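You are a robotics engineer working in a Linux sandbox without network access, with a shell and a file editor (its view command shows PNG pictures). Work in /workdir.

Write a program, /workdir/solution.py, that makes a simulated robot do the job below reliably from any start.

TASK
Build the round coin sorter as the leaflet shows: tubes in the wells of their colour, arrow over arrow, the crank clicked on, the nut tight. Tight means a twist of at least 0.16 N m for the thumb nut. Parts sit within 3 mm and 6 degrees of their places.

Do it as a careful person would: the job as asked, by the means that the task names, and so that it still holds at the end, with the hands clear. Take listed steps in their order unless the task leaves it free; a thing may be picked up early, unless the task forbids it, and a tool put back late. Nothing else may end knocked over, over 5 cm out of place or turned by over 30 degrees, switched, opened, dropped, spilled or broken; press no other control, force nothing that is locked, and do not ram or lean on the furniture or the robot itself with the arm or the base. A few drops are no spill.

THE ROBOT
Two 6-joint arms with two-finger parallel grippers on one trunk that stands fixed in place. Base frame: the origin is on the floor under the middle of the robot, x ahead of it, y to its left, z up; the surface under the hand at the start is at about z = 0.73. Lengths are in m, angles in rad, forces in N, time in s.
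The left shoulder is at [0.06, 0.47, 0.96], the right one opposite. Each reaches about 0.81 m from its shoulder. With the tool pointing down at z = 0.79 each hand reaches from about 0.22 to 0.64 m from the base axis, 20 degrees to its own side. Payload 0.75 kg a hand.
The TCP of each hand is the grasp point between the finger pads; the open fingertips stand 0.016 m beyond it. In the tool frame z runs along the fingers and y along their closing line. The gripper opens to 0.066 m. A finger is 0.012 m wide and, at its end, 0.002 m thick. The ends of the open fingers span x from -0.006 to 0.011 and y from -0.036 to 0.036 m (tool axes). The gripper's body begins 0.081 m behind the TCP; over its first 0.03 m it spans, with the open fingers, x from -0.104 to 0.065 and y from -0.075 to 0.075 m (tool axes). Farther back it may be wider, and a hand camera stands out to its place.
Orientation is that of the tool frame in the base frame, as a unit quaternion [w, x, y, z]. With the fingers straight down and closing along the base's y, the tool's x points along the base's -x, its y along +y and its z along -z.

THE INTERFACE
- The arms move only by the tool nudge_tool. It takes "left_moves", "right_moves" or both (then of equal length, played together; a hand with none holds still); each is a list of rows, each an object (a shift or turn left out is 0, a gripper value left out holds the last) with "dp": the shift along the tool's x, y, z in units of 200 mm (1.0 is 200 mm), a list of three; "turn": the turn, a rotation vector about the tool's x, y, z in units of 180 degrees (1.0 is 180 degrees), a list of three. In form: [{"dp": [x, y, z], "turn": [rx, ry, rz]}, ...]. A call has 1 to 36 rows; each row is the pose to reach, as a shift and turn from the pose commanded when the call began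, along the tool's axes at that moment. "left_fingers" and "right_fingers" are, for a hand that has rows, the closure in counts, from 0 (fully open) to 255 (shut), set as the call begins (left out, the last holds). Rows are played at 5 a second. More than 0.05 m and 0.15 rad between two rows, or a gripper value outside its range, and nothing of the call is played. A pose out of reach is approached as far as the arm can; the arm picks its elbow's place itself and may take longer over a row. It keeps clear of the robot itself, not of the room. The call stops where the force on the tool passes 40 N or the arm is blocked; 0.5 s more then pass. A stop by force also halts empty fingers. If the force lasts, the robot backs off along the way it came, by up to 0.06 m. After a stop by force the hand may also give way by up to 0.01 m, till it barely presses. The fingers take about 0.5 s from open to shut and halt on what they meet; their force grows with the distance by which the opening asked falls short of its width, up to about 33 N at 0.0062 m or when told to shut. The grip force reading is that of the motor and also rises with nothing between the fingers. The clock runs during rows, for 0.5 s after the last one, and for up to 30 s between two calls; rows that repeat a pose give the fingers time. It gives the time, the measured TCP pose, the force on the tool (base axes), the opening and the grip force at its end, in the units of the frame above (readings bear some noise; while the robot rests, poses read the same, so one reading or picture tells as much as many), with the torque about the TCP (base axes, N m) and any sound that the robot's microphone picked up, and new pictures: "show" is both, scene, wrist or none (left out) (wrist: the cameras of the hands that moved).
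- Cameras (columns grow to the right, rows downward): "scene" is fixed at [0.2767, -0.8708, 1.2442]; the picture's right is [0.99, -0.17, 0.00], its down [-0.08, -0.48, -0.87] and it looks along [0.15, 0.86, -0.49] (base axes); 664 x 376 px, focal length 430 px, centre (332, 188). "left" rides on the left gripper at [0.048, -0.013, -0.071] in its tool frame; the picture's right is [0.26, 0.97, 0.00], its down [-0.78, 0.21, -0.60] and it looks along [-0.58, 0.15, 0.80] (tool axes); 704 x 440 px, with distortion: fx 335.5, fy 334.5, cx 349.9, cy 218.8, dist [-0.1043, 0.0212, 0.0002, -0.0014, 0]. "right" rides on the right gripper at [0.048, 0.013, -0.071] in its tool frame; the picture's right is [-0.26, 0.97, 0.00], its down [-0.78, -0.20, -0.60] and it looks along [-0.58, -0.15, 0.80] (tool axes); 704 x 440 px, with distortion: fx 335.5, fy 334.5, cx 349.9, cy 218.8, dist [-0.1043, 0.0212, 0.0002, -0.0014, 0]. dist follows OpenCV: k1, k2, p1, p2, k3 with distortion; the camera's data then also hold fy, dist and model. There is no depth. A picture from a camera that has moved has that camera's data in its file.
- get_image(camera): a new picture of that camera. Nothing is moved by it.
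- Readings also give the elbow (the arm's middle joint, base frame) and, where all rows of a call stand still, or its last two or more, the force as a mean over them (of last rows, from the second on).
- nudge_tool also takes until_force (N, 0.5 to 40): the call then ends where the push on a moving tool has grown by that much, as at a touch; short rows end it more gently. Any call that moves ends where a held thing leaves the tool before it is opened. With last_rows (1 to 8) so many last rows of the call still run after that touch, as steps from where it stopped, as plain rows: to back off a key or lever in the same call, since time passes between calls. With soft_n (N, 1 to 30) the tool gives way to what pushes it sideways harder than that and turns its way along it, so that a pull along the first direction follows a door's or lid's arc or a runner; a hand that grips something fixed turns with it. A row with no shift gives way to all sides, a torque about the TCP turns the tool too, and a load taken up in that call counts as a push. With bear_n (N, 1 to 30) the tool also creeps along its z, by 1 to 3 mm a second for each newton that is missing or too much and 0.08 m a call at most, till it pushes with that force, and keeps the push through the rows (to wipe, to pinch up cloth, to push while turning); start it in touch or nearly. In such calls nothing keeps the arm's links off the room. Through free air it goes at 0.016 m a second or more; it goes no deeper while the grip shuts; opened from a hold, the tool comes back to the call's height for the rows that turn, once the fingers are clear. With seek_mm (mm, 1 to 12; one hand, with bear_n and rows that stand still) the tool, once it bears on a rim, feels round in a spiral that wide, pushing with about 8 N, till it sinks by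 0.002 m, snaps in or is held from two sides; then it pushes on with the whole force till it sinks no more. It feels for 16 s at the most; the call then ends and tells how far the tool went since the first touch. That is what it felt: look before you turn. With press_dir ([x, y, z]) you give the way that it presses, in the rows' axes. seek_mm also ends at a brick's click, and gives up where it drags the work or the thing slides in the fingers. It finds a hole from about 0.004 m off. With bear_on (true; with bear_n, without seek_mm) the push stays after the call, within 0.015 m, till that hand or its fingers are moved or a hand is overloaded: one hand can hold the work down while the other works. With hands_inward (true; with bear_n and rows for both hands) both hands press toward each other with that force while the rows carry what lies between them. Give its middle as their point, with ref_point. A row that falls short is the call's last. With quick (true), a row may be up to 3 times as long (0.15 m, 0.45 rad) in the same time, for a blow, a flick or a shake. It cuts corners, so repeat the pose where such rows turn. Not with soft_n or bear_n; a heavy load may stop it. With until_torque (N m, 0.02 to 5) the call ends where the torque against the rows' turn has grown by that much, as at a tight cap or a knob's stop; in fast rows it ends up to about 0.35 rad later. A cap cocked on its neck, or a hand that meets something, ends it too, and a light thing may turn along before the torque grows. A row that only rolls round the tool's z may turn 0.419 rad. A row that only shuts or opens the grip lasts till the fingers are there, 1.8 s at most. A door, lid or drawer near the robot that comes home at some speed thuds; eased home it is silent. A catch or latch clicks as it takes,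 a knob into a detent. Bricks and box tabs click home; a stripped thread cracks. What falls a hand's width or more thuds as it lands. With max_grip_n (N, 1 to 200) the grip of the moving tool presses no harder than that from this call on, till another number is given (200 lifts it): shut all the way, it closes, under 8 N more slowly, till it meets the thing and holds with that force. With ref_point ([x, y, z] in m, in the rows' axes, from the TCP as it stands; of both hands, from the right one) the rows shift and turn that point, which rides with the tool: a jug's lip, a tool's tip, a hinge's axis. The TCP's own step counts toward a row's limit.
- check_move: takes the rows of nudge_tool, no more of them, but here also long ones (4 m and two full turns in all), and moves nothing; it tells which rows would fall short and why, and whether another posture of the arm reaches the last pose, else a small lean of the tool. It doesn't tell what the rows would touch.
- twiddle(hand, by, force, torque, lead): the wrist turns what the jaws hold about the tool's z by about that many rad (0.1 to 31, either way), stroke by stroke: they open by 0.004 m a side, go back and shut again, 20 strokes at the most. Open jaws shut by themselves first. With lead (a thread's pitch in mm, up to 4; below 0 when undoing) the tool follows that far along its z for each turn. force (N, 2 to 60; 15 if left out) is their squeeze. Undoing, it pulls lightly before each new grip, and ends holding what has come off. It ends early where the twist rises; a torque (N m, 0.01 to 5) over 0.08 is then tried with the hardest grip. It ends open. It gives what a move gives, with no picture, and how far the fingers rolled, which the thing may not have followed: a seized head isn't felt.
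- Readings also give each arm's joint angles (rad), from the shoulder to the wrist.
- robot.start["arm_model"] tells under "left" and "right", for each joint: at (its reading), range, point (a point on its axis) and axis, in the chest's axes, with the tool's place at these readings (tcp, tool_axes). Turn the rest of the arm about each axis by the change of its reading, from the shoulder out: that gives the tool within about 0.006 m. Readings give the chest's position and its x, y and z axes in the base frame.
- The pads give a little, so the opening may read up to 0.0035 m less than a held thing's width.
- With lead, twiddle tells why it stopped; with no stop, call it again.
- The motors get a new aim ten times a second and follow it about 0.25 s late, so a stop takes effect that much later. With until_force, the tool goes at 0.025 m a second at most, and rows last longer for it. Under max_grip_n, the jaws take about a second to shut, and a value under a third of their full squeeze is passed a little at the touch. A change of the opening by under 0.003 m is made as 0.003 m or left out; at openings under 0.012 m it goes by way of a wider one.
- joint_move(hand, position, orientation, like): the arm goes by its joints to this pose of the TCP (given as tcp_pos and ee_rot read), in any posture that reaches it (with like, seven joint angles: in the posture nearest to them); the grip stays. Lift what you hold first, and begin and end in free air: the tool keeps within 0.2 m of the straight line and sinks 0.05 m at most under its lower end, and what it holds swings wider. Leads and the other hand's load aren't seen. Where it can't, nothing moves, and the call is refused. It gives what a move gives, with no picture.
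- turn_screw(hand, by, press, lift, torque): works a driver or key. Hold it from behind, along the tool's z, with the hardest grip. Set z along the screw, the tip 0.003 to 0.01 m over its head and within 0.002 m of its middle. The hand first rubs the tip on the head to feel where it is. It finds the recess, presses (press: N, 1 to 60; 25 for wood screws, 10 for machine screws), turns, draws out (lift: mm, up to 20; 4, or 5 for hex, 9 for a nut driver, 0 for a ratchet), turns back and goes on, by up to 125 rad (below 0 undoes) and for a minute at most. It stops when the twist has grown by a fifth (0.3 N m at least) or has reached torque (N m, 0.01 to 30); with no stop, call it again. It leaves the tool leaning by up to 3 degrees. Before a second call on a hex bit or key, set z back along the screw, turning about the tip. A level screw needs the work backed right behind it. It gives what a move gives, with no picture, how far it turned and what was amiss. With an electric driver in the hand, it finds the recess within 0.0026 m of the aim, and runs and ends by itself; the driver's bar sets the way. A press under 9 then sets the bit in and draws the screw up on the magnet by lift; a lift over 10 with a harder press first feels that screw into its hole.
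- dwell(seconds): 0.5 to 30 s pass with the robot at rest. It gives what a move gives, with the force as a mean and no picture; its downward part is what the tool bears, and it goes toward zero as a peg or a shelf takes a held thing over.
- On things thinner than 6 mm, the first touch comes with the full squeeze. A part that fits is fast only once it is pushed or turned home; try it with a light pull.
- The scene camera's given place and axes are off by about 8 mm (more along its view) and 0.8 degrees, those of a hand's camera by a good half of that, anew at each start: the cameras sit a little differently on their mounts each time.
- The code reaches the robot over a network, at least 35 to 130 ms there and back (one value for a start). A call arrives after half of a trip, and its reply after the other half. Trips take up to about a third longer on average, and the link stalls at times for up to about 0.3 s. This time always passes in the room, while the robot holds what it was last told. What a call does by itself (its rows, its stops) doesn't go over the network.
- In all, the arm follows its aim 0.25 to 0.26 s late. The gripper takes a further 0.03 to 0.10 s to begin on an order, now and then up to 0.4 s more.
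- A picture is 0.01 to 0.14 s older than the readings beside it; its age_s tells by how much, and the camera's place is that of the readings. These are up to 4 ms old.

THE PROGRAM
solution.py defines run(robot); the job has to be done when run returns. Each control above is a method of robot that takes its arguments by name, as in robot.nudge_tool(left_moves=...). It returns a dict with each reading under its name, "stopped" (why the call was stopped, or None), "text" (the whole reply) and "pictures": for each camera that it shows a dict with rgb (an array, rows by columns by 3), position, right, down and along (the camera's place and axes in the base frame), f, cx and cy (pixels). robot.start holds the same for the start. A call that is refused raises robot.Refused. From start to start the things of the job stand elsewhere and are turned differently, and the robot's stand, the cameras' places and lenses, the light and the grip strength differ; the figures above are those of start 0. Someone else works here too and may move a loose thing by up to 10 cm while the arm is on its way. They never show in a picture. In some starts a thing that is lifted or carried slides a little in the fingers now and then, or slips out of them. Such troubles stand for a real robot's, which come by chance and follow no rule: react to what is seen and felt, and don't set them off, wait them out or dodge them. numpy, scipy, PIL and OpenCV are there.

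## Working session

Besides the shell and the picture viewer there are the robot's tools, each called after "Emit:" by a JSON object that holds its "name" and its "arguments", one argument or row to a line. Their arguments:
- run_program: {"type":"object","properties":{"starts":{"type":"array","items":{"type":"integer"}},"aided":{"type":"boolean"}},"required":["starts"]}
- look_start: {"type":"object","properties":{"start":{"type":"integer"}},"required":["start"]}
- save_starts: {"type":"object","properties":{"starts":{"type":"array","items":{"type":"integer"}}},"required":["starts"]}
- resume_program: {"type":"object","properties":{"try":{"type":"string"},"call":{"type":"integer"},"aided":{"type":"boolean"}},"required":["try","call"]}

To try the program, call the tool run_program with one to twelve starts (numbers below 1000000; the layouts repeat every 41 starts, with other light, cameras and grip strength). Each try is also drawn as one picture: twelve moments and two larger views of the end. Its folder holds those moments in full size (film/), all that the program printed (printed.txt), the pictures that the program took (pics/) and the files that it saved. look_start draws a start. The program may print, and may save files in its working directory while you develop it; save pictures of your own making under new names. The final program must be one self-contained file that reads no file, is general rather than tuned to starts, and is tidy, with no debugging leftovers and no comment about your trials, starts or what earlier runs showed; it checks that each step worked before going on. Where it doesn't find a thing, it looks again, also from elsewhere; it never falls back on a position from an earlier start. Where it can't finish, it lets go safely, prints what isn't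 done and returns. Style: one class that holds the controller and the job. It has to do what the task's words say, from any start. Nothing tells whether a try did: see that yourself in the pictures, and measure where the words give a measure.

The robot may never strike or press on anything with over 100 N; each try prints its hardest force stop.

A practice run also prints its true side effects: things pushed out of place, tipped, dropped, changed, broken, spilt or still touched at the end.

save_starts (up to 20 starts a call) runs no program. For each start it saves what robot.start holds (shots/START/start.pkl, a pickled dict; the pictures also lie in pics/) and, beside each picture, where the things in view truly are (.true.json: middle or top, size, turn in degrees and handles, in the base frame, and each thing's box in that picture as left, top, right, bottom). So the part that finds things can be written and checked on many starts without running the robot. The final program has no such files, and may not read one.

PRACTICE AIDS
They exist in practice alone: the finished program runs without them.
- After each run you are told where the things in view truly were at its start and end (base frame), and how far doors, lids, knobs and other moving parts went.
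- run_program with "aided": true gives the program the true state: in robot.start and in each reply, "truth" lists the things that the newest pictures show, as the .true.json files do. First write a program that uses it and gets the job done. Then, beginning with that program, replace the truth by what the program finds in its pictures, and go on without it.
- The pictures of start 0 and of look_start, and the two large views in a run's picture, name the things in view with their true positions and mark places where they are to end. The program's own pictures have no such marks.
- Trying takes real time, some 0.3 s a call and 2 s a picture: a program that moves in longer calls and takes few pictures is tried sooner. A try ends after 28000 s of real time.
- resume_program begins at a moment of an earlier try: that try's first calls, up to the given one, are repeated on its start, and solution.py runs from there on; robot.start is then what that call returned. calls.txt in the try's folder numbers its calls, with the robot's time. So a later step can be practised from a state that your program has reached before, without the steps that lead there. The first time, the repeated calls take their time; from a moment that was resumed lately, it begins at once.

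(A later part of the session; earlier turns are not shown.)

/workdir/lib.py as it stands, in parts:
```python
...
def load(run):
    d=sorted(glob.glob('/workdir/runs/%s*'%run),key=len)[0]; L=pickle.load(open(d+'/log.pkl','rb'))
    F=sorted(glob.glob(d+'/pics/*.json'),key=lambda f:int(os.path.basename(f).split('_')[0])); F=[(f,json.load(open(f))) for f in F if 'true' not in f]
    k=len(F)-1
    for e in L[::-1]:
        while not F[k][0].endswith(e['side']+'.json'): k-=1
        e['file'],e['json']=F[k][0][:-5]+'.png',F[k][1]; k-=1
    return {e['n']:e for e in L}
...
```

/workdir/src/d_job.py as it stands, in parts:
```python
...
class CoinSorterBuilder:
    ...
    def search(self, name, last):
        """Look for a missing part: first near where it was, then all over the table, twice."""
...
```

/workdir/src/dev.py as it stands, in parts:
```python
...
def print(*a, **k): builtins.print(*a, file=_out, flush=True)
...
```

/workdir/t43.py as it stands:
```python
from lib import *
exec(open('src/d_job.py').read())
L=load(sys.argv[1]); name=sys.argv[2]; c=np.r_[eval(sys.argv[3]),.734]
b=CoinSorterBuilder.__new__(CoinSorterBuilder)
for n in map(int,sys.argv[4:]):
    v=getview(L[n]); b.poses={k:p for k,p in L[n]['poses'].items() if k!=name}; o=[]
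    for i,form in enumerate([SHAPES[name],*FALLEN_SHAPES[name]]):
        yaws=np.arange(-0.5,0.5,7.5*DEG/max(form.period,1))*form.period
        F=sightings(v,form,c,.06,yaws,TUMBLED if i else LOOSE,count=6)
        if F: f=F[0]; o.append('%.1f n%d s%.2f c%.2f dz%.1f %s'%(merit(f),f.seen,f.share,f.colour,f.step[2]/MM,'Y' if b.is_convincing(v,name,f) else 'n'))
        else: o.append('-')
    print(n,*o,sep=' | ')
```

Emit:
{"name": "run_program", "arguments": {
  "starts": [168,171,174,177,180,183]
}}

```text
start 168: the program ran to its end; ended at 1978 s after 960 calls; force stops 0; side effects: none; picture: runs/050_start168/film.png
truly, at the start (base frame, m): round coin sorter base middle [0.436, 0.07, 0.741], turned -76.0 degrees; five pence tube middle [0.4, 0.428, 0.771], turned -90.0 degrees; one penny tube middle [0.32, 0.494, 0.771], turned -90.0 degrees; twenty pence tube middle [0.4, 0.296, 0.771], turned -90.0 degrees; one pound tube middle [0.32, 0.362, 0.771], turned -90.0 degrees; ten pence tube middle [0.4, 0.494, 0.771], turned -90.0 degrees; two pence tube middle [0.32, 0.428, 0.771], turned -90.0 degrees; fifty pence tube middle [0.32, 0.296, 0.771], turned -90.0 degrees; two pound tube middle [0.4, 0.362, 0.771], turned -90.0 degrees; pillar middle [0.505, 0.35, 0.78], turned -90.0 degrees; pillar middle [0.57, 0.35, 0.78], turned -90.0 degrees; pillar middle [0.505, 0.29, 0.78], turned -90.0 degrees; pillar middle [0.57, 0.29, 0.78], turned -90.0 degrees; gauge plate middle [0.525, -0.206, 0.766], turned -92.0 degrees; hopper ring middle [0.347, -0.301, 0.746], turned -92.0 degrees; coin wheel middle [0.54, 0.457, 0.747], turned -90.0 degrees
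truly, at the end (base frame, m): round coin sorter base middle [0.365, 0.013, 0.741], turned -90.0 degrees; one penny tube middle [0.348, -0.035, 0.773], turned -89.0 degrees; twenty pence tube middle [0.388, -0.035, 0.773], turned -90.0 degrees; one pound tube middle [0.416, -0.007, 0.773], turned -88.0 degrees; ten pence tube middle [0.416, 0.033, 0.773], turned -90.0 degrees; two pence tube middle [0.388, 0.061, 0.773], turned -90.0 degrees; fifty pence tube middle [0.348, 0.061, 0.773], turned -90.0 degrees; two pound tube middle [0.319, 0.033, 0.773], turned -87.0 degrees; pillar middle [0.43, -0.05, 0.784], turned -89.0 degrees; pillar middle [0.305, -0.05, 0.784], turned -90.0 degrees; pillar middle [0.43, 0.075, 0.784], turned -89.0 degrees; pillar middle [0.306, 0.074, 0.784], turned -92.0 degrees; gauge plate middle [0.36, 0.012, 0.848], turned -90.0 degrees; hopper ring middle [0.368, 0.012, 0.832], turned -90.0 degrees; coin wheel middle [0.368, 0.012, 0.833], turned -90.0 degrees; collar middle [0.31, -0.22, 0.739], turned -93.0 degrees
FAILED RuntimeError('the crank was not found')
real 2094 s built 16

start 171: the program ran to its end; ended at 2027 s after 920 calls; force stops 0; side effects: none; picture: runs/050_start171/film.png
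truly, at the start (base frame, m): round coin sorter base middle [0.468, -0.034, 0.741], turned -87.0 degrees; five pence tube middle [0.4, 0.328, 0.771], turned -90.0 degrees; one penny tube middle [0.32, 0.394, 0.771], turned -90.0 degrees; twenty pence tube middle [0.4, 0.196, 0.771], turned -90.0 degrees; one pound tube middle [0.32, 0.262, 0.771], turned -90.0 degrees; ten pence tube middle [0.4, 0.394, 0.771], turned -90.0 degrees; two pence tube middle [0.32, 0.328, 0.771], turned -90.0 degrees; fifty pence tube middle [0.32, 0.196, 0.771], turned -90.0 degrees; two pound tube middle [0.4, 0.262, 0.771], turned -90.0 degrees; pillar middle [0.505, 0.25, 0.78], turned -90.0 degrees; pillar middle [0.57, 0.25, 0.78], turned -90.0 degrees; pillar middle [0.505, 0.19, 0.78], turned -90.0 degrees; pillar middle [0.57, 0.19, 0.78], turned -90.0 degrees; gauge plate middle [0.524, -0.249, 0.766], turned -92.0 degrees; hopper ring middle [0.348, -0.346, 0.746], turned -92.0 degrees; coin wheel middle [0.54, 0.357, 0.747], turned -90.0 degrees
truly, at the end (base frame, m): round coin sorter base middle [0.365, 0.011, 0.741], turned -94.0 degrees; five pence tube middle [0.317, -0.006, 0.773], turned -93.0 degrees; one penny tube middle [0.343, -0.035, 0.773], turned -94.0 degrees; twenty pence tube middle [0.383, -0.038, 0.773], turned -85.0 degrees; one pound tube middle [0.413, -0.013, 0.773], turned -94.0 degrees; pillar middle [0.424, -0.056, 0.784], turned -96.0 degrees; pillar middle [0.301, -0.047, 0.784], turned -95.0 degrees; gauge plate middle [0.358, 0.012, 0.848], turned -94.0 degrees; hopper ring middle [0.368, 0.011, 0.832], turned -94.0 degrees; coin wheel middle [0.366, 0.011, 0.833], turned -94.0 degrees; collar middle [0.393, -0.178, 0.739], turned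 -94.0 degrees; crank middle [0.41, -0.296, 0.76], turned 179.0 degrees; thumb nut middle [0.446, -0.298, 0.741], turned -80.0 degrees; tube tray middle [0.445, 0.295, 0.739], turned -90.0 degrees; hopper tray middle [0.439, -0.298, 0.736], turned -92.0 degrees
FAILED RuntimeError('the crank was not found')
real 2308 s built 16

start 174: the program ran to its end; ended at 2257 s after 1051 calls; force stops 0; side effects: none; picture: runs/050_start174/film.png
truly, at the start (base frame, m): round coin sorter base middle [0.503, 0.059, 0.741], turned -92.0 degrees; five pence tube middle [0.45, 0.428, 0.771], turned -90.0 degrees; one penny tube middle [0.37, 0.494, 0.771], turned -90.0 degrees; twenty pence tube middle [0.45, 0.296, 0.771], turned -90.0 degrees; one pound tube middle [0.37, 0.362, 0.771], turned -90.0 degrees; ten pence tube middle [0.45, 0.494, 0.771], turned -90.0 degrees; two pence tube middle [0.37, 0.428, 0.771], turned -90.0 degrees; fifty pence tube middle [0.37, 0.296, 0.771], turned -90.0 degrees; two pound tube middle [0.45, 0.362, 0.771], turned -90.0 degrees; pillar middle [0.555, 0.35, 0.78], turned -90.0 degrees; pillar middle [0.62, 0.35, 0.78], turned -90.0 degrees; pillar middle [0.555, 0.29, 0.78], turned -90.0 degrees; pillar middle [0.62, 0.29, 0.78], turned -90.0 degrees; gauge plate middle [0.562, -0.148, 0.766], turned -92.0 degrees; hopper ring middle [0.385, -0.245, 0.746], turned -92.0 degrees; coin wheel middle [0.59, 0.457, 0.747], turned -90.0 degrees
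truly, at the end (base frame, m): round coin sorter base middle [0.392, 0.058, 0.741], turned -90.0 degrees; five pence tube middle [0.346, 0.038, 0.773], turned -92.0 degrees; twenty pence tube middle [0.414, 0.01, 0.773], turned -107.0 degrees; ten pence tube middle [0.443, 0.078, 0.773], turned -91.0 degrees; two pence tube middle [0.415, 0.106, 0.773], turned -97.0 degrees; fifty pence tube middle [0.375, 0.106, 0.773], turned -91.0 degrees; two pound tube middle [0.346, 0.078, 0.773], turned -90.0 degrees; pillar middle [0.333, -0.004, 0.784], turned -97.0 degrees; pillar middle [0.457, 0.12, 0.784], turned -94.0 degrees; pillar middle [0.332, 0.121, 0.784], turned -86.0 degrees; gauge plate middle [0.386, 0.058, 0.848], turned -90.0 degrees; hopper ring middle [0.395, 0.058, 0.832], turned -90.0 degrees; coin wheel middle [0.395, 0.058, 0.833], turned -90.0 degrees; crank middle [0.478, -0.246, 0.744], turned -167.0 degrees; thumb nut middle [0.603, -0.314, 0.748], turned -56.0 degrees; tube tray middle [0.495, 0.395, 0.739], turned -90.0 degrees
FAILED RuntimeError('the crank was not found')
real 2611 s built 16

start 177: the program ran to its end; ended at 1888 s after 905 calls; force stops 0; side effects: none; picture: runs/050_start177/film.png
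truly, at the start (base frame, m): round coin sorter base middle [0.468, 0.021, 0.741], turned -93.0 degrees; five pence tube middle [0.4, 0.378, 0.771], turned -90.0 degrees; one penny tube middle [0.32, 0.444, 0.771], turned -90.0 degrees; twenty pence tube middle [0.4, 0.246, 0.771], turned -90.0 degrees; one pound tube middle [0.32, 0.312, 0.771], turned -90.0 degrees; ten pence tube middle [0.4, 0.444, 0.771], turned -90.0 degrees; two pence tube middle [0.32, 0.378, 0.771], turned -90.0 degrees; fifty pence tube middle [0.32, 0.246, 0.771], turned -90.0 degrees; two pound tube middle [0.4, 0.312, 0.771], turned -90.0 degrees; pillar middle [0.505, 0.3, 0.78], turned -90.0 degrees; pillar middle [0.57, 0.3, 0.78], turned -90.0 degrees; pillar middle [0.505, 0.24, 0.78], turned -90.0 degrees; pillar middle [0.57, 0.24, 0.78], turned -90.0 degrees; gauge plate middle [0.524, -0.193, 0.766], turned -91.0 degrees; hopper ring middle [0.348, -0.29, 0.746], turned -91.0 degrees; coin wheel middle [0.54, 0.407, 0.747], turned -90.0 degrees
truly, at the end (base frame, m): round coin sorter base middle [0.365, 0.015, 0.741], turned -91.0 degrees; five pence tube middle [0.319, -0.005, 0.773], turned -90.0 degrees; one penny tube middle [0.347, -0.033, 0.773], turned -91.0 degrees; twenty pence tube middle [0.386, -0.033, 0.773], turned -90.0 degrees; one pound tube middle [0.415, -0.005, 0.773], turned -88.0 degrees; pillar middle [0.43, -0.052, 0.785], turned -97.0 degrees; pillar middle [0.303, -0.051, 0.785], turned -101.0 degrees; pillar middle [0.305, 0.081, 0.784], turned -92.0 degrees; gauge plate middle [0.358, 0.022, 0.849], turned -91.0 degrees; hopper ring middle [0.366, 0.022, 0.833], turned -91.0 degrees; coin wheel middle [0.365, 0.022, 0.834], turned -91.0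 degrees; collar middle [0.401, -0.242, 0.739], turned -135.0 degrees; crank middle [0.464, -0.136, 0.749], turned 129.0 degrees; thumb nut middle [0.439, -0.236, 0.748], turned 0.0 degrees; tube tray middle [0.445, 0.345, 0.739], turned -90.0 degrees; hopper tray middle [0.446, -0.24, 0.736], turned -91.0 degrees
FAILED RuntimeError('the crank was not found')
real 2126 s built 16

start 180: the program ran to its end; ended at 1964 s after 932 calls; force stops 0; side effects: none; picture: runs/050_start180/film.png
truly, at the start (base frame, m): round coin sorter base middle [0.457, 0.122, 0.741], turned -87.0 degrees; five pence tube middle [0.4, 0.478, 0.771], turned -90.0 degrees; one penny tube middle [0.32, 0.544, 0.771], turned -90.0 degrees; twenty pence tube middle [0.4, 0.346, 0.771], turned -90.0 degrees; one pound tube middle [0.32, 0.412, 0.771], turned -90.0 degrees; ten pence tube middle [0.4, 0.544, 0.771], turned -90.0 degrees; two pence tube middle [0.32, 0.478, 0.771], turned -90.0 degrees; fifty pence tube middle [0.32, 0.346, 0.771], turned -90.0 degrees; two pound tube middle [0.4, 0.412, 0.771], turned -90.0 degrees; pillar middle [0.505, 0.4, 0.78], turned -90.0 degrees; pillar middle [0.57, 0.4, 0.78], turned -90.0 degrees; pillar middle [0.505, 0.34, 0.78], turned -90.0 degrees; pillar middle [0.57, 0.34, 0.78], turned -90.0 degrees; gauge plate middle [0.507, -0.117, 0.766], turned -88.0 degrees; hopper ring middle [0.336, -0.224, 0.746], turned -88.0 degrees; coin wheel middle [0.54, 0.507, 0.747], turned -90.0 degrees
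truly, at the end (base frame, m): round coin sorter base middle [0.347, 0.08, 0.741], turned -90.0 degrees; five pence tube middle [0.302, 0.06, 0.773], turned -91.0 degrees; ten pence tube middle [0.397, 0.1, 0.773], turned -90.0 degrees; two pence tube middle [0.369, 0.128, 0.773], turned -91.0 degrees; fifty pence tube middle [0.329, 0.128, 0.773], turned -91.0 degrees; two pound tube middle [0.301, 0.099, 0.773], turned -91.0 degrees; pillar middle [0.288, 0.017, 0.784], turned -91.0 degrees; pillar middle [0.411, 0.142, 0.784], turned -90.0 degrees; pillar middle [0.287, 0.142, 0.784], turned -91.0 degrees; gauge plate middle [0.341, 0.081, 0.848], turned -90.0 degrees; hopper ring middle [0.349, 0.081, 0.832], turned -90.0 degrees; coin wheel middle [0.349, 0.081, 0.833], turned -90.0 degrees; crank middle [0.406, -0.225, 0.744], turned -170.0 degrees; thumb nut middle [0.336, -0.182, 0.748], turned -169.0 degrees; hopper tray middle [0.425, -0.168, 0.736], turned -89.0 degrees; tube tray middle [0.445, 0.445, 0.739], turned -90.0 degrees
FAILED RuntimeError('the crank has fallen over and could not be stood up')
real 1906 s built 16

start 183: the program ran to its end; ended at 2014 s after 956 calls; force stops 0; side effects: none; picture: runs/050_start183/film.png
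truly, at the start (base frame, m): round coin sorter base middle [0.47, 0.001, 0.741], turned -91.0 degrees; five pence tube middle [0.4, 0.378, 0.771], turned -90.0 degrees; one penny tube middle [0.32, 0.444, 0.771], turned -90.0 degrees; twenty pence tube middle [0.4, 0.246, 0.771], turned -90.0 degrees; one pound tube middle [0.32, 0.312, 0.771], turned -90.0 degrees; ten pence tube middle [0.4, 0.444, 0.771], turned -90.0 degrees; two pence tube middle [0.32, 0.378, 0.771], turned -90.0 degrees; fifty pence tube middle [0.32, 0.246, 0.771], turned -90.0 degrees; two pound tube middle [0.4, 0.312, 0.771], turned -90.0 degrees; pillar middle [0.505, 0.3, 0.78], turned -90.0 degrees; pillar middle [0.57, 0.3, 0.78], turned -90.0 degrees; pillar middle [0.505, 0.24, 0.78], turned -90.0 degrees; pillar middle [0.57, 0.24, 0.78], turned -90.0 degrees; gauge plate middle [0.515, -0.225, 0.766], turned -93.0 degrees; hopper ring middle [0.336, -0.318, 0.746], turned -93.0 degrees; coin wheel middle [0.54, 0.407, 0.747], turned -90.0 degrees
truly, at the end (base frame, m): round coin sorter base middle [0.351, 0.016, 0.741], turned -90.0 degrees; ten pence tube middle [0.401, 0.036, 0.773], turned -90.0 degrees; two pence tube middle [0.373, 0.064, 0.773], turned -88.0 degrees; fifty pence tube middle [0.333, 0.065, 0.773], turned -90.0 degrees; two pound tube middle [0.306, 0.036, 0.773], turned -88.0 degrees; pillar middle [0.291, -0.046, 0.784], turned -92.0 degrees; pillar middle [0.415, 0.078, 0.784], turned -92.0 degrees; pillar middle [0.291, 0.078, 0.784], turned -91.0 degrees; gauge plate middle [0.346, 0.016, 0.848], turned -90.0 degrees; hopper ring middle [0.354, 0.016, 0.832], turned -90.0 degrees; coin wheel middle [0.354, 0.016, 0.833], turned -90.0 degrees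; collar middle [0.428, -0.489, 0.735], turned -167.0 degrees; crank middle [0.417, -0.251, 0.744], turned -147.0 degrees; tube tray middle [0.446, 0.346, 0.739], turned -90.0 degrees; hopper tray middle [0.437, -0.269, 0.736], turned -94.0 degrees
FAILED RuntimeError('the crank was not found')
real 2325 s built 16
```

```bash
cd /workdir && cat > t45.py <<'E'
import glob,re,sys
for f in sorted(glob.glob('runs/%s*/log.txt'%sys.argv[1])):
    print('==',f[5:-8]); on=len(sys.argv)>2; s=''; none=0
    for l in open(f):
        if 'checkpoint drop' in l: on=True; s='%s@%s: '%(l.split()[-1],l[1:].split()[0]); none=0
        if not on: continue
        n=l[1:].split()[0] if l[0]=='[' else ''
        if 'recognise' in l:
            if re.search(r'None [\d.]+ s',l): none+=1; continue
            m=re.search(r"\('(.*?)', 'n\d+ s([\d.]+)",l); s+=('-%d '%none if none else '')+'%s(%s) '%(m.group(1).replace('fallen ','F').replace('thumb ',''),m.group(2)[1:]); none=0
        if 'PLAN TURN' in l:
            m=re.search(r"l([\d.]+)', 'tilts (\d+) (\d+)",l); s+='PLAN@%s[%s] '%(n,'%.0f %s/%s'%(float(m.group(1)),m.group(2),m.group(3)) if m else None)
        if 'grasp fallen' in l and 'False' in l: s+='MISS '
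        if '!!' in l and s: s+='STOP '
        if 'DONE' in l or 'GAVE' in l or 'FINISHED' in l: print('  ',s[:420],'-%d'%none if none else '',' '.join(l.split()[2:12])[:70]); s=''
E
python3 t45.py 050
```

```text
== 050_start168
   drop0@469: F161(.90) -1 F161(.93) -4 F161(.89) -20 F161(.88) F161(.82) PLAN@531[111 24/60] F161(.87) F161(.82) PLAN@555[118 13/55] F161(.85) F161(.82) PLAN@575[118 13/55] F161(.90) F161(.82) PLAN@592[115 13/58] F161(.86) F161(.84) PLAN@611[114 13/58] F161(.91) F161(.85) PLAN@633[115 17/58] F161(.87) F161(.84) PLAN@651[117 13/55]   GAVE UP 0 crank the crank has fallen over and
   drop1@673: F180(.89) F180(.89) PLAN@677[115 15/49] F180(.88) F180(.89) PLAN@696[121 9/51] F180(.89) F180(.92) PLAN@714[115 15/49] F180(.91) F180(.92) PLAN@734[125 5/51] F180(.89) F180(.92) PLAN@756[116 12/52] F180(.89) F180(.87) PLAN@775[120 12/48] F180(.91) F180(.92) PLAN@795[120 8/52]   GAVE UP 1 thumb nut the thumb nut has fallen
   drop4@824: collar(.90)   DONE 4 collar [ 309.9 -221.2 733.6] y0.0 l0.0
== 050_start171
   drop0@419: F90(.77) F90(.84) PLAN@423[30 10/55] crank(.78) crank(.84)   DONE 0 crank [ 439.8 -292.8 734.3] y-90.8 l0.0
   drop1@451: nut(.91) nut(.92)   DONE 1 thumb nut [ 431.2 -400.9 735.5] y-9.6 l0.0
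   drop2@472: F161(.89) -1 F161(.89) -24 F161(.75) -1 F161(.85) -1 F161(.92)  -23 GAVE UP 2 crank the crank was not found
   drop3@597: F180(.87) F180(.86) PLAN@601[88 40/52] -1 F90(.71) F90(.65) PLAN@620[0 44/48] MISS -1 F90(.64) F90(.63) PLAN@632[1 43/49] MISS -1 F90(.66) F90(.63) PLAN@644[0 44/48] MISS -1 F90(.65) F90(.63) PLAN@656[0 44/48] MISS -1 F90(.70) F90(.66) PLAN@669[0 43/49] nut(.87) nut(.89)   DONE 3 thumb nut [ 441.9 -300.8 734.9] y13.7 l0.0
   drop4@706: -1 collar(.99)   DONE 4 collar [ 391.8 -175.1 734.7] y0.0 l0.0
   drop6@720: F90(.90) F90(.75) PLAN@724[34 14/42] nut(.87) nut(.91)   DONE 6 thumb nut [ 435.2 -292.6 735. ] y-2.1
   drop8@750: F90(.75) F90(.80) PLAN@754[30 10/50] nut(.92) nut(.92)   DONE 8 thumb nut [ 441.5 -296.6 735. ] y9.3
== 050_start174
   drop0@458: F161(.86) F161(.80) PLAN@462[111 24/60] -2 F161(.85) -25 F161(.84) F161(.86) PLAN@542[115 21/57] -2 F161(.83) -1 F161(.77) -22 F161(.89) F161(.87) PLAN@620[111 24/60] -2 F161(.85) F161(.79) PLAN@646[115 20/57] -2 F161(.89) -25 F161(.90)  -23 GAVE UP 0 crank the crank was not found
   drop1@786: -1 F90(.82) -2 F90(.90) -4 F90(.82) F90(.81) PLAN@808[2 42/46] MISS F90(.85) F90(.78) PLAN@820[2 42/46] MISS F90(.83) F90(.78) PLAN@832[2 42/46] MISS F90(.83) F90(.76) PLAN@844[2 42/46] MISS F90(.87) F90(.80) PLAN@857[2 42/46] MISS F90(.86) F90(.72) PLAN@869[2 42/46] MISS F90(.81) F90(.79) PLAN@880[3 43/45] MISS   GAVE UP 1 thumb nut the thumb nut has fallen
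   drop4@910: collar(.95)   DONE 4 collar [ 470.7 -156.4 733.6] y0.0 l0.0
== 050_start177
   drop0@444: F161(.84) -1 F161(.82) -2 F161(.76) -22 F161(.82) -1 F161(.83)  -24 GAVE UP 0 crank the crank was not found
   drop1@577: F90(.65) F90(.84) PLAN@581[22 18/50] nut(.89) nut(.91)   DONE 1 thumb nut [ 440.7 -238.6 735.9] y-13.0 l0.0
   drop3@609: F90(.69) F90(.72) PLAN@613[1 41/47] F180(.85) F180(.85) PLAN@633[88 40/52] F90(.66) F90(.69) PLAN@651[1 41/47] F180(.82) F180(.88) PLAN@669[92 40/48] MISS F180(.82) F180(.86) PLAN@681[92 40/48] -1 F90(.64) -3 F90(.81) -5 F90(.66) -4 F90(.65) -5 F90(.69)   GAVE UP 3 thumb nut the left arm was stopped
   drop4@763: collar(.97)   DONE 4 collar [ 403.5 -240.1 735.3] y0.0 l0.0
== 050_start180
   drop0@425: F90(.78) F90(.70) PLAN@429[19 19/55] crank(.81) crank(.79)   DONE 0 crank [ 422.9 -170.6 733. ] y-87.6 l0.0
   drop1@458: -1 F180(.85) F180(.91) PLAN@464[100 36/44] F90(.66) F90(.68) PLAN@483[54 6/42] nut(.97) nut(.96)   DONE 1 thumb nut [399.1 -73. 733.7] y14.4 l0.0
   drop2@511: crank(.73) crank(.74)   DONE 2 crank [ 455.6 -127.6 732.9] y-36.5 l0.0
   drop3@527: F180(.86) F180(.89) PLAN@531[92 40/48] -2 F90(.78) F90(.67) PLAN@557[5 41/47] MISS F90(.83) F90(.69) PLAN@568[1 43/49] MISS F90(.75) F90(.74) PLAN@581[2 42/46] MISS F90(.64) F90(.66) PLAN@595[1 51/41] MISS F90(.80) F90(.66) PLAN@606[2 43/45] MISS F90(.77) F90(.66) PLAN@618[2 42/46] MISS   GAVE UP 3 thumb nut the thumb nut has fallen
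   drop4@635: collar(.91)   DONE 4 collar [ 409.2 -127.6 734.3] y0.0 l0.0
   drop5@655: crank(.74) crank(.78)   DONE 5 crank [ 456.9 -200.5 732.6] y-76.3 l0.0
   drop7@668: F161(.78) F161(.79) PLAN@672[115 21/58] F161(.74) F161(.82) PLAN@689[115 17/58] F161(.82) F161(.89) PLAN@710[114 13/58] F161(.78) F161(.83) PLAN@731[118 13/55] F161(.80) F161(.79) PLAN@748[114 13/59] F161(.84) F161(.83) PLAN@767[115 17/57] F161(.80) F161(.81) PLAN@785[111 25/60]   GAVE UP 7 crank the crank has fallen over and
== 050_start183
   drop0@427: F161(.87) -1 F161(.82) -3 F161(.79) -21 F161(.91) -1 F161(.83) -1 F161(.85)  -23 GAVE UP 0 crank the crank was not found
   drop1@560: nut(.93) nut(.92)   DONE 1 thumb nut [ 535.8 -178.3 733.8] y-27.2 l0.0
   drop3@574: -4 nut(.91) nut(.92)   DONE 3 thumb nut [ 570.9 -267.6 734.5] y0.9 l0.0
   drop4@595: -3 collar(.94)   DONE 4 collar [ 426.2 -487.3 731.4] y0.0 l0.0
   drop6@614: -5 F90(.76) F90(.64) PLAN@628[0 48/40] MISS F90(.64) F90(.63) PLAN@640[0 48/40] MISS F90(.72) -1 F90(.66) -2 F90(.68) -7 F90(.62) -3 F90(.83) -2 F90(.88) -4 F90(.63) -9 F90(.69) F90(.72) PLAN@726[8 47/41] MISS -3 F90(.63) -1 F90(.64) F90(.62) PLAN@748[0 48/40] MISS -1 F90(.62) -1 F90(.76) F90(.62) PLAN@765[0 40/48] MISS F90(.62) F90(.62) PLAN@776[1 43/45] MISS -2 F90(.69) -8 F90(.63) F90(.66) PLAN@809[26 6  GAVE UP 6 thumb nut the thumb nut has fallen
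```

```bash
cd /workdir && python3 t43.py 050_start183 crank "(.42,-.26)" 429 431; grep -n "recognise\|PLAN\|grasp\|lower\|settle" runs/050_start174/log.txt | awk -F'[][ ]' '$2>=806 && $2<=822' | cut -c1-230; grep -n "recognise\|PLAN\|grasp\|lower\|settle" runs/050_start180/log.txt | awk -F'[][ ]' '$2>=670 && $2<=690' | cut -c1-230;  grep -n '!!' runs/050*/log.txt | cut -c1-220; python3 - <<'E'
from lib import *
ims=[]
for r,ns in (('050_start183',(429,431)),('050_start174',(808,820)),('050_start180',(672,689))):
    L=load(r)
    for n in ns: ims.append(cv2.resize(cv2.imread(L[n]['file']),None,fx=.8,fy=.8))
cv2.imwrite('v/m.png',np.vstack([np.hstack(ims[i:i+2]) for i in (0,2,4)]))
E
```

```text
429 | 2.5 n191 s0.36 c0.26 dz2.3 n | 8.6 n179 s0.87 c0.54 dz-1.4 Y | 3.2 n169 s0.32 c0.59 dz1.0 n | 2.5 n185 s0.25 c0.54 dz-0.5 n
431 | 1.7 n189 s0.20 c0.36 dz-1.5 n | 5.7 n165 s0.81 c0.31 dz-1.7 n | 2.3 n159 s0.25 c0.53 dz-0.9 n | 1.8 n176 s0.18 c0.61 dz0.5 n
482:[806 1666]   recognise thumb nut ('fallen 90', 'n143 s0.82 d[-6.   0.7 -1.8] r[-1.6  0.2  5. ]', '[ 604.  -340.3  745.8] y-93.1 l88.4', array([-92.5,  -0. ,  88.4])) 4.7 s
483:[808 1671]   recognise thumb nut ('fallen 90', 'n137 s0.81 d[ 0.5  0.  -0.2] r[ 0.4 -0.1 -1.9]', '[ 603.1 -340.2  747.5] y80.1 l90.4', array([-91.9,   0.1,  90.4])) 0.4 s
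484:[808 1671]   PLAN TURN fallen 90 [ 603.1 -340.2  747.5] y80.1 l90.4 -> ('[ 477.7 -201.3  735.3] y90.0 l2.4', 'tilts 42 46') 0.2 s
485:[810 1681]    settle 0 [ 0.4 -1.4 -1.3] [-0.4  0.  -0.3]
486:[812 1684]    lower (0.015,) [-1.1  0.4 -0.1] [ 0.1 -0.1 -0.1] off [ -1.6   0.  -24.2   2.    8.7   2.8] [-15.8, 0.1, 4.8] 0.0394
487:[813 1685]    settle 1 [ 0.6  0.3 -1.5] [ 0.2 -0.2 -0. ]
488:[814 1686]   grasp fallen 90 False 0.0 27.4
489:[818 1697]   recognise thumb nut ('fallen 90', 'n144 s0.85 d[5.3 1.  0.2] r[-1.3  0.1  5.4]', '[ 604.4 -340.2  747.8] y-93.1 l88.7', array([-92.1,  -0. ,  88.7])) 3.0 s
490:[820 1701]   recognise thumb nut ('fallen 90', 'n138 s0.78 d[ 0.1  0.4 -0. ] r[-0.5 -0.  -2.3]', '[ 600.  -339.8  747.6] y-89.2 l89.5', array([-92.3,   0. ,  89.5])) 0.8 s
491:[820 1701]   PLAN TURN fallen 90 [ 600.  -339.8  747.6] y-89.2 l89.5 -> ('[ 477.7 -201.3  735.2] y90.0 l1.5', 'tilts 42 46') 0.4 s
492:[822 1711]    settle 0 [ 1.  -0.5  1.5] [-0.  -0.2 -0.3]
462:[670 1350]   recognise crank ('fallen 161', 'n143 s0.78 d[-7.6  4.2 -0.3] r[-1.9 -1.3  7.5]', '[437.6 -86.8 755. ] y135.0 l160.6', array([-45.8, -19.2, 177.6])) 3.3 s
463:[672 1355]   recognise crank ('fallen 161', 'n168 s0.79 d[-3.   4.8 -1.5] r[-2.9 -2.   7.4]', '[437.6 -86.5 753.8] y134.9 l160.3', array([-46.4, -19.4, 176.2])) 1.1 s
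464:[672 1355]   PLAN TURN fallen 161 [437.6 -86.5 753.8] y134.9 l160.3 -> ('[ 422.2 -173.7  758. ] y123.9 l114.7', 'tilts 21 58') 0.2 s
465:[674 1360]    settle 0 [0.3 1.  0.8] [-0.  -0.3 -0.1]
466:[677 1364]    lower (0.015,) [-0.1 -0.1 -0.8] [-0.2 -0.5  0.1] off [ -2.1  -7.5  -1.5  15.3  -3.3 -14.3] [4.0, 2.0, 4.2] 0.0276
467:[677 1364]    settle 0 [-0.1 -0.1 -0.8] [-0.2 -0.5  0.1]
468:[678 1366]   grasp fallen 161 True 14.8 15.4
469:[680 1373]    settle 0 [-2.1 -0.3 -2.5] [ 0.1  0.8 -0.1]
470:[683 1378]    lower (0.008,) [4.2 0.9 7. ] [ 0.  -0.9  0.2] off [  3.8   3.9  -7.1   9.  -13.2   9.3] [-3.2, -8.3, 12.8] 0.0148
471:[687 1386]   recognise crank ('fallen 161', 'n178 s0.74 d[ 0.8 -1.1 -1.5] r[-3.  -0.8 -0.7]', '[ 442.9 -187.8  753.9] y111.8 l160.4', array([-69.3, -19.3, 176.7])) 2.3 s
472:[689 1390]   recognise crank ('fallen 161', 'n172 s0.82 d[ 1.3  0.2 -2. ] r[-3.4 -0.9 -0.6]', '[ 442.7 -187.6  753.3] y111.9 l160.3', array([-69.3, -19.4, 176.3])) 0.5 s
473:[689 1390]   PLAN TURN fallen 161 [ 442.7 -187.6  753.3] y111.9 l160.3 -> ('[ 442.7 -187.6  758. ] y123.8 l114.7', 'tilts 17 58') 0.2 s
```

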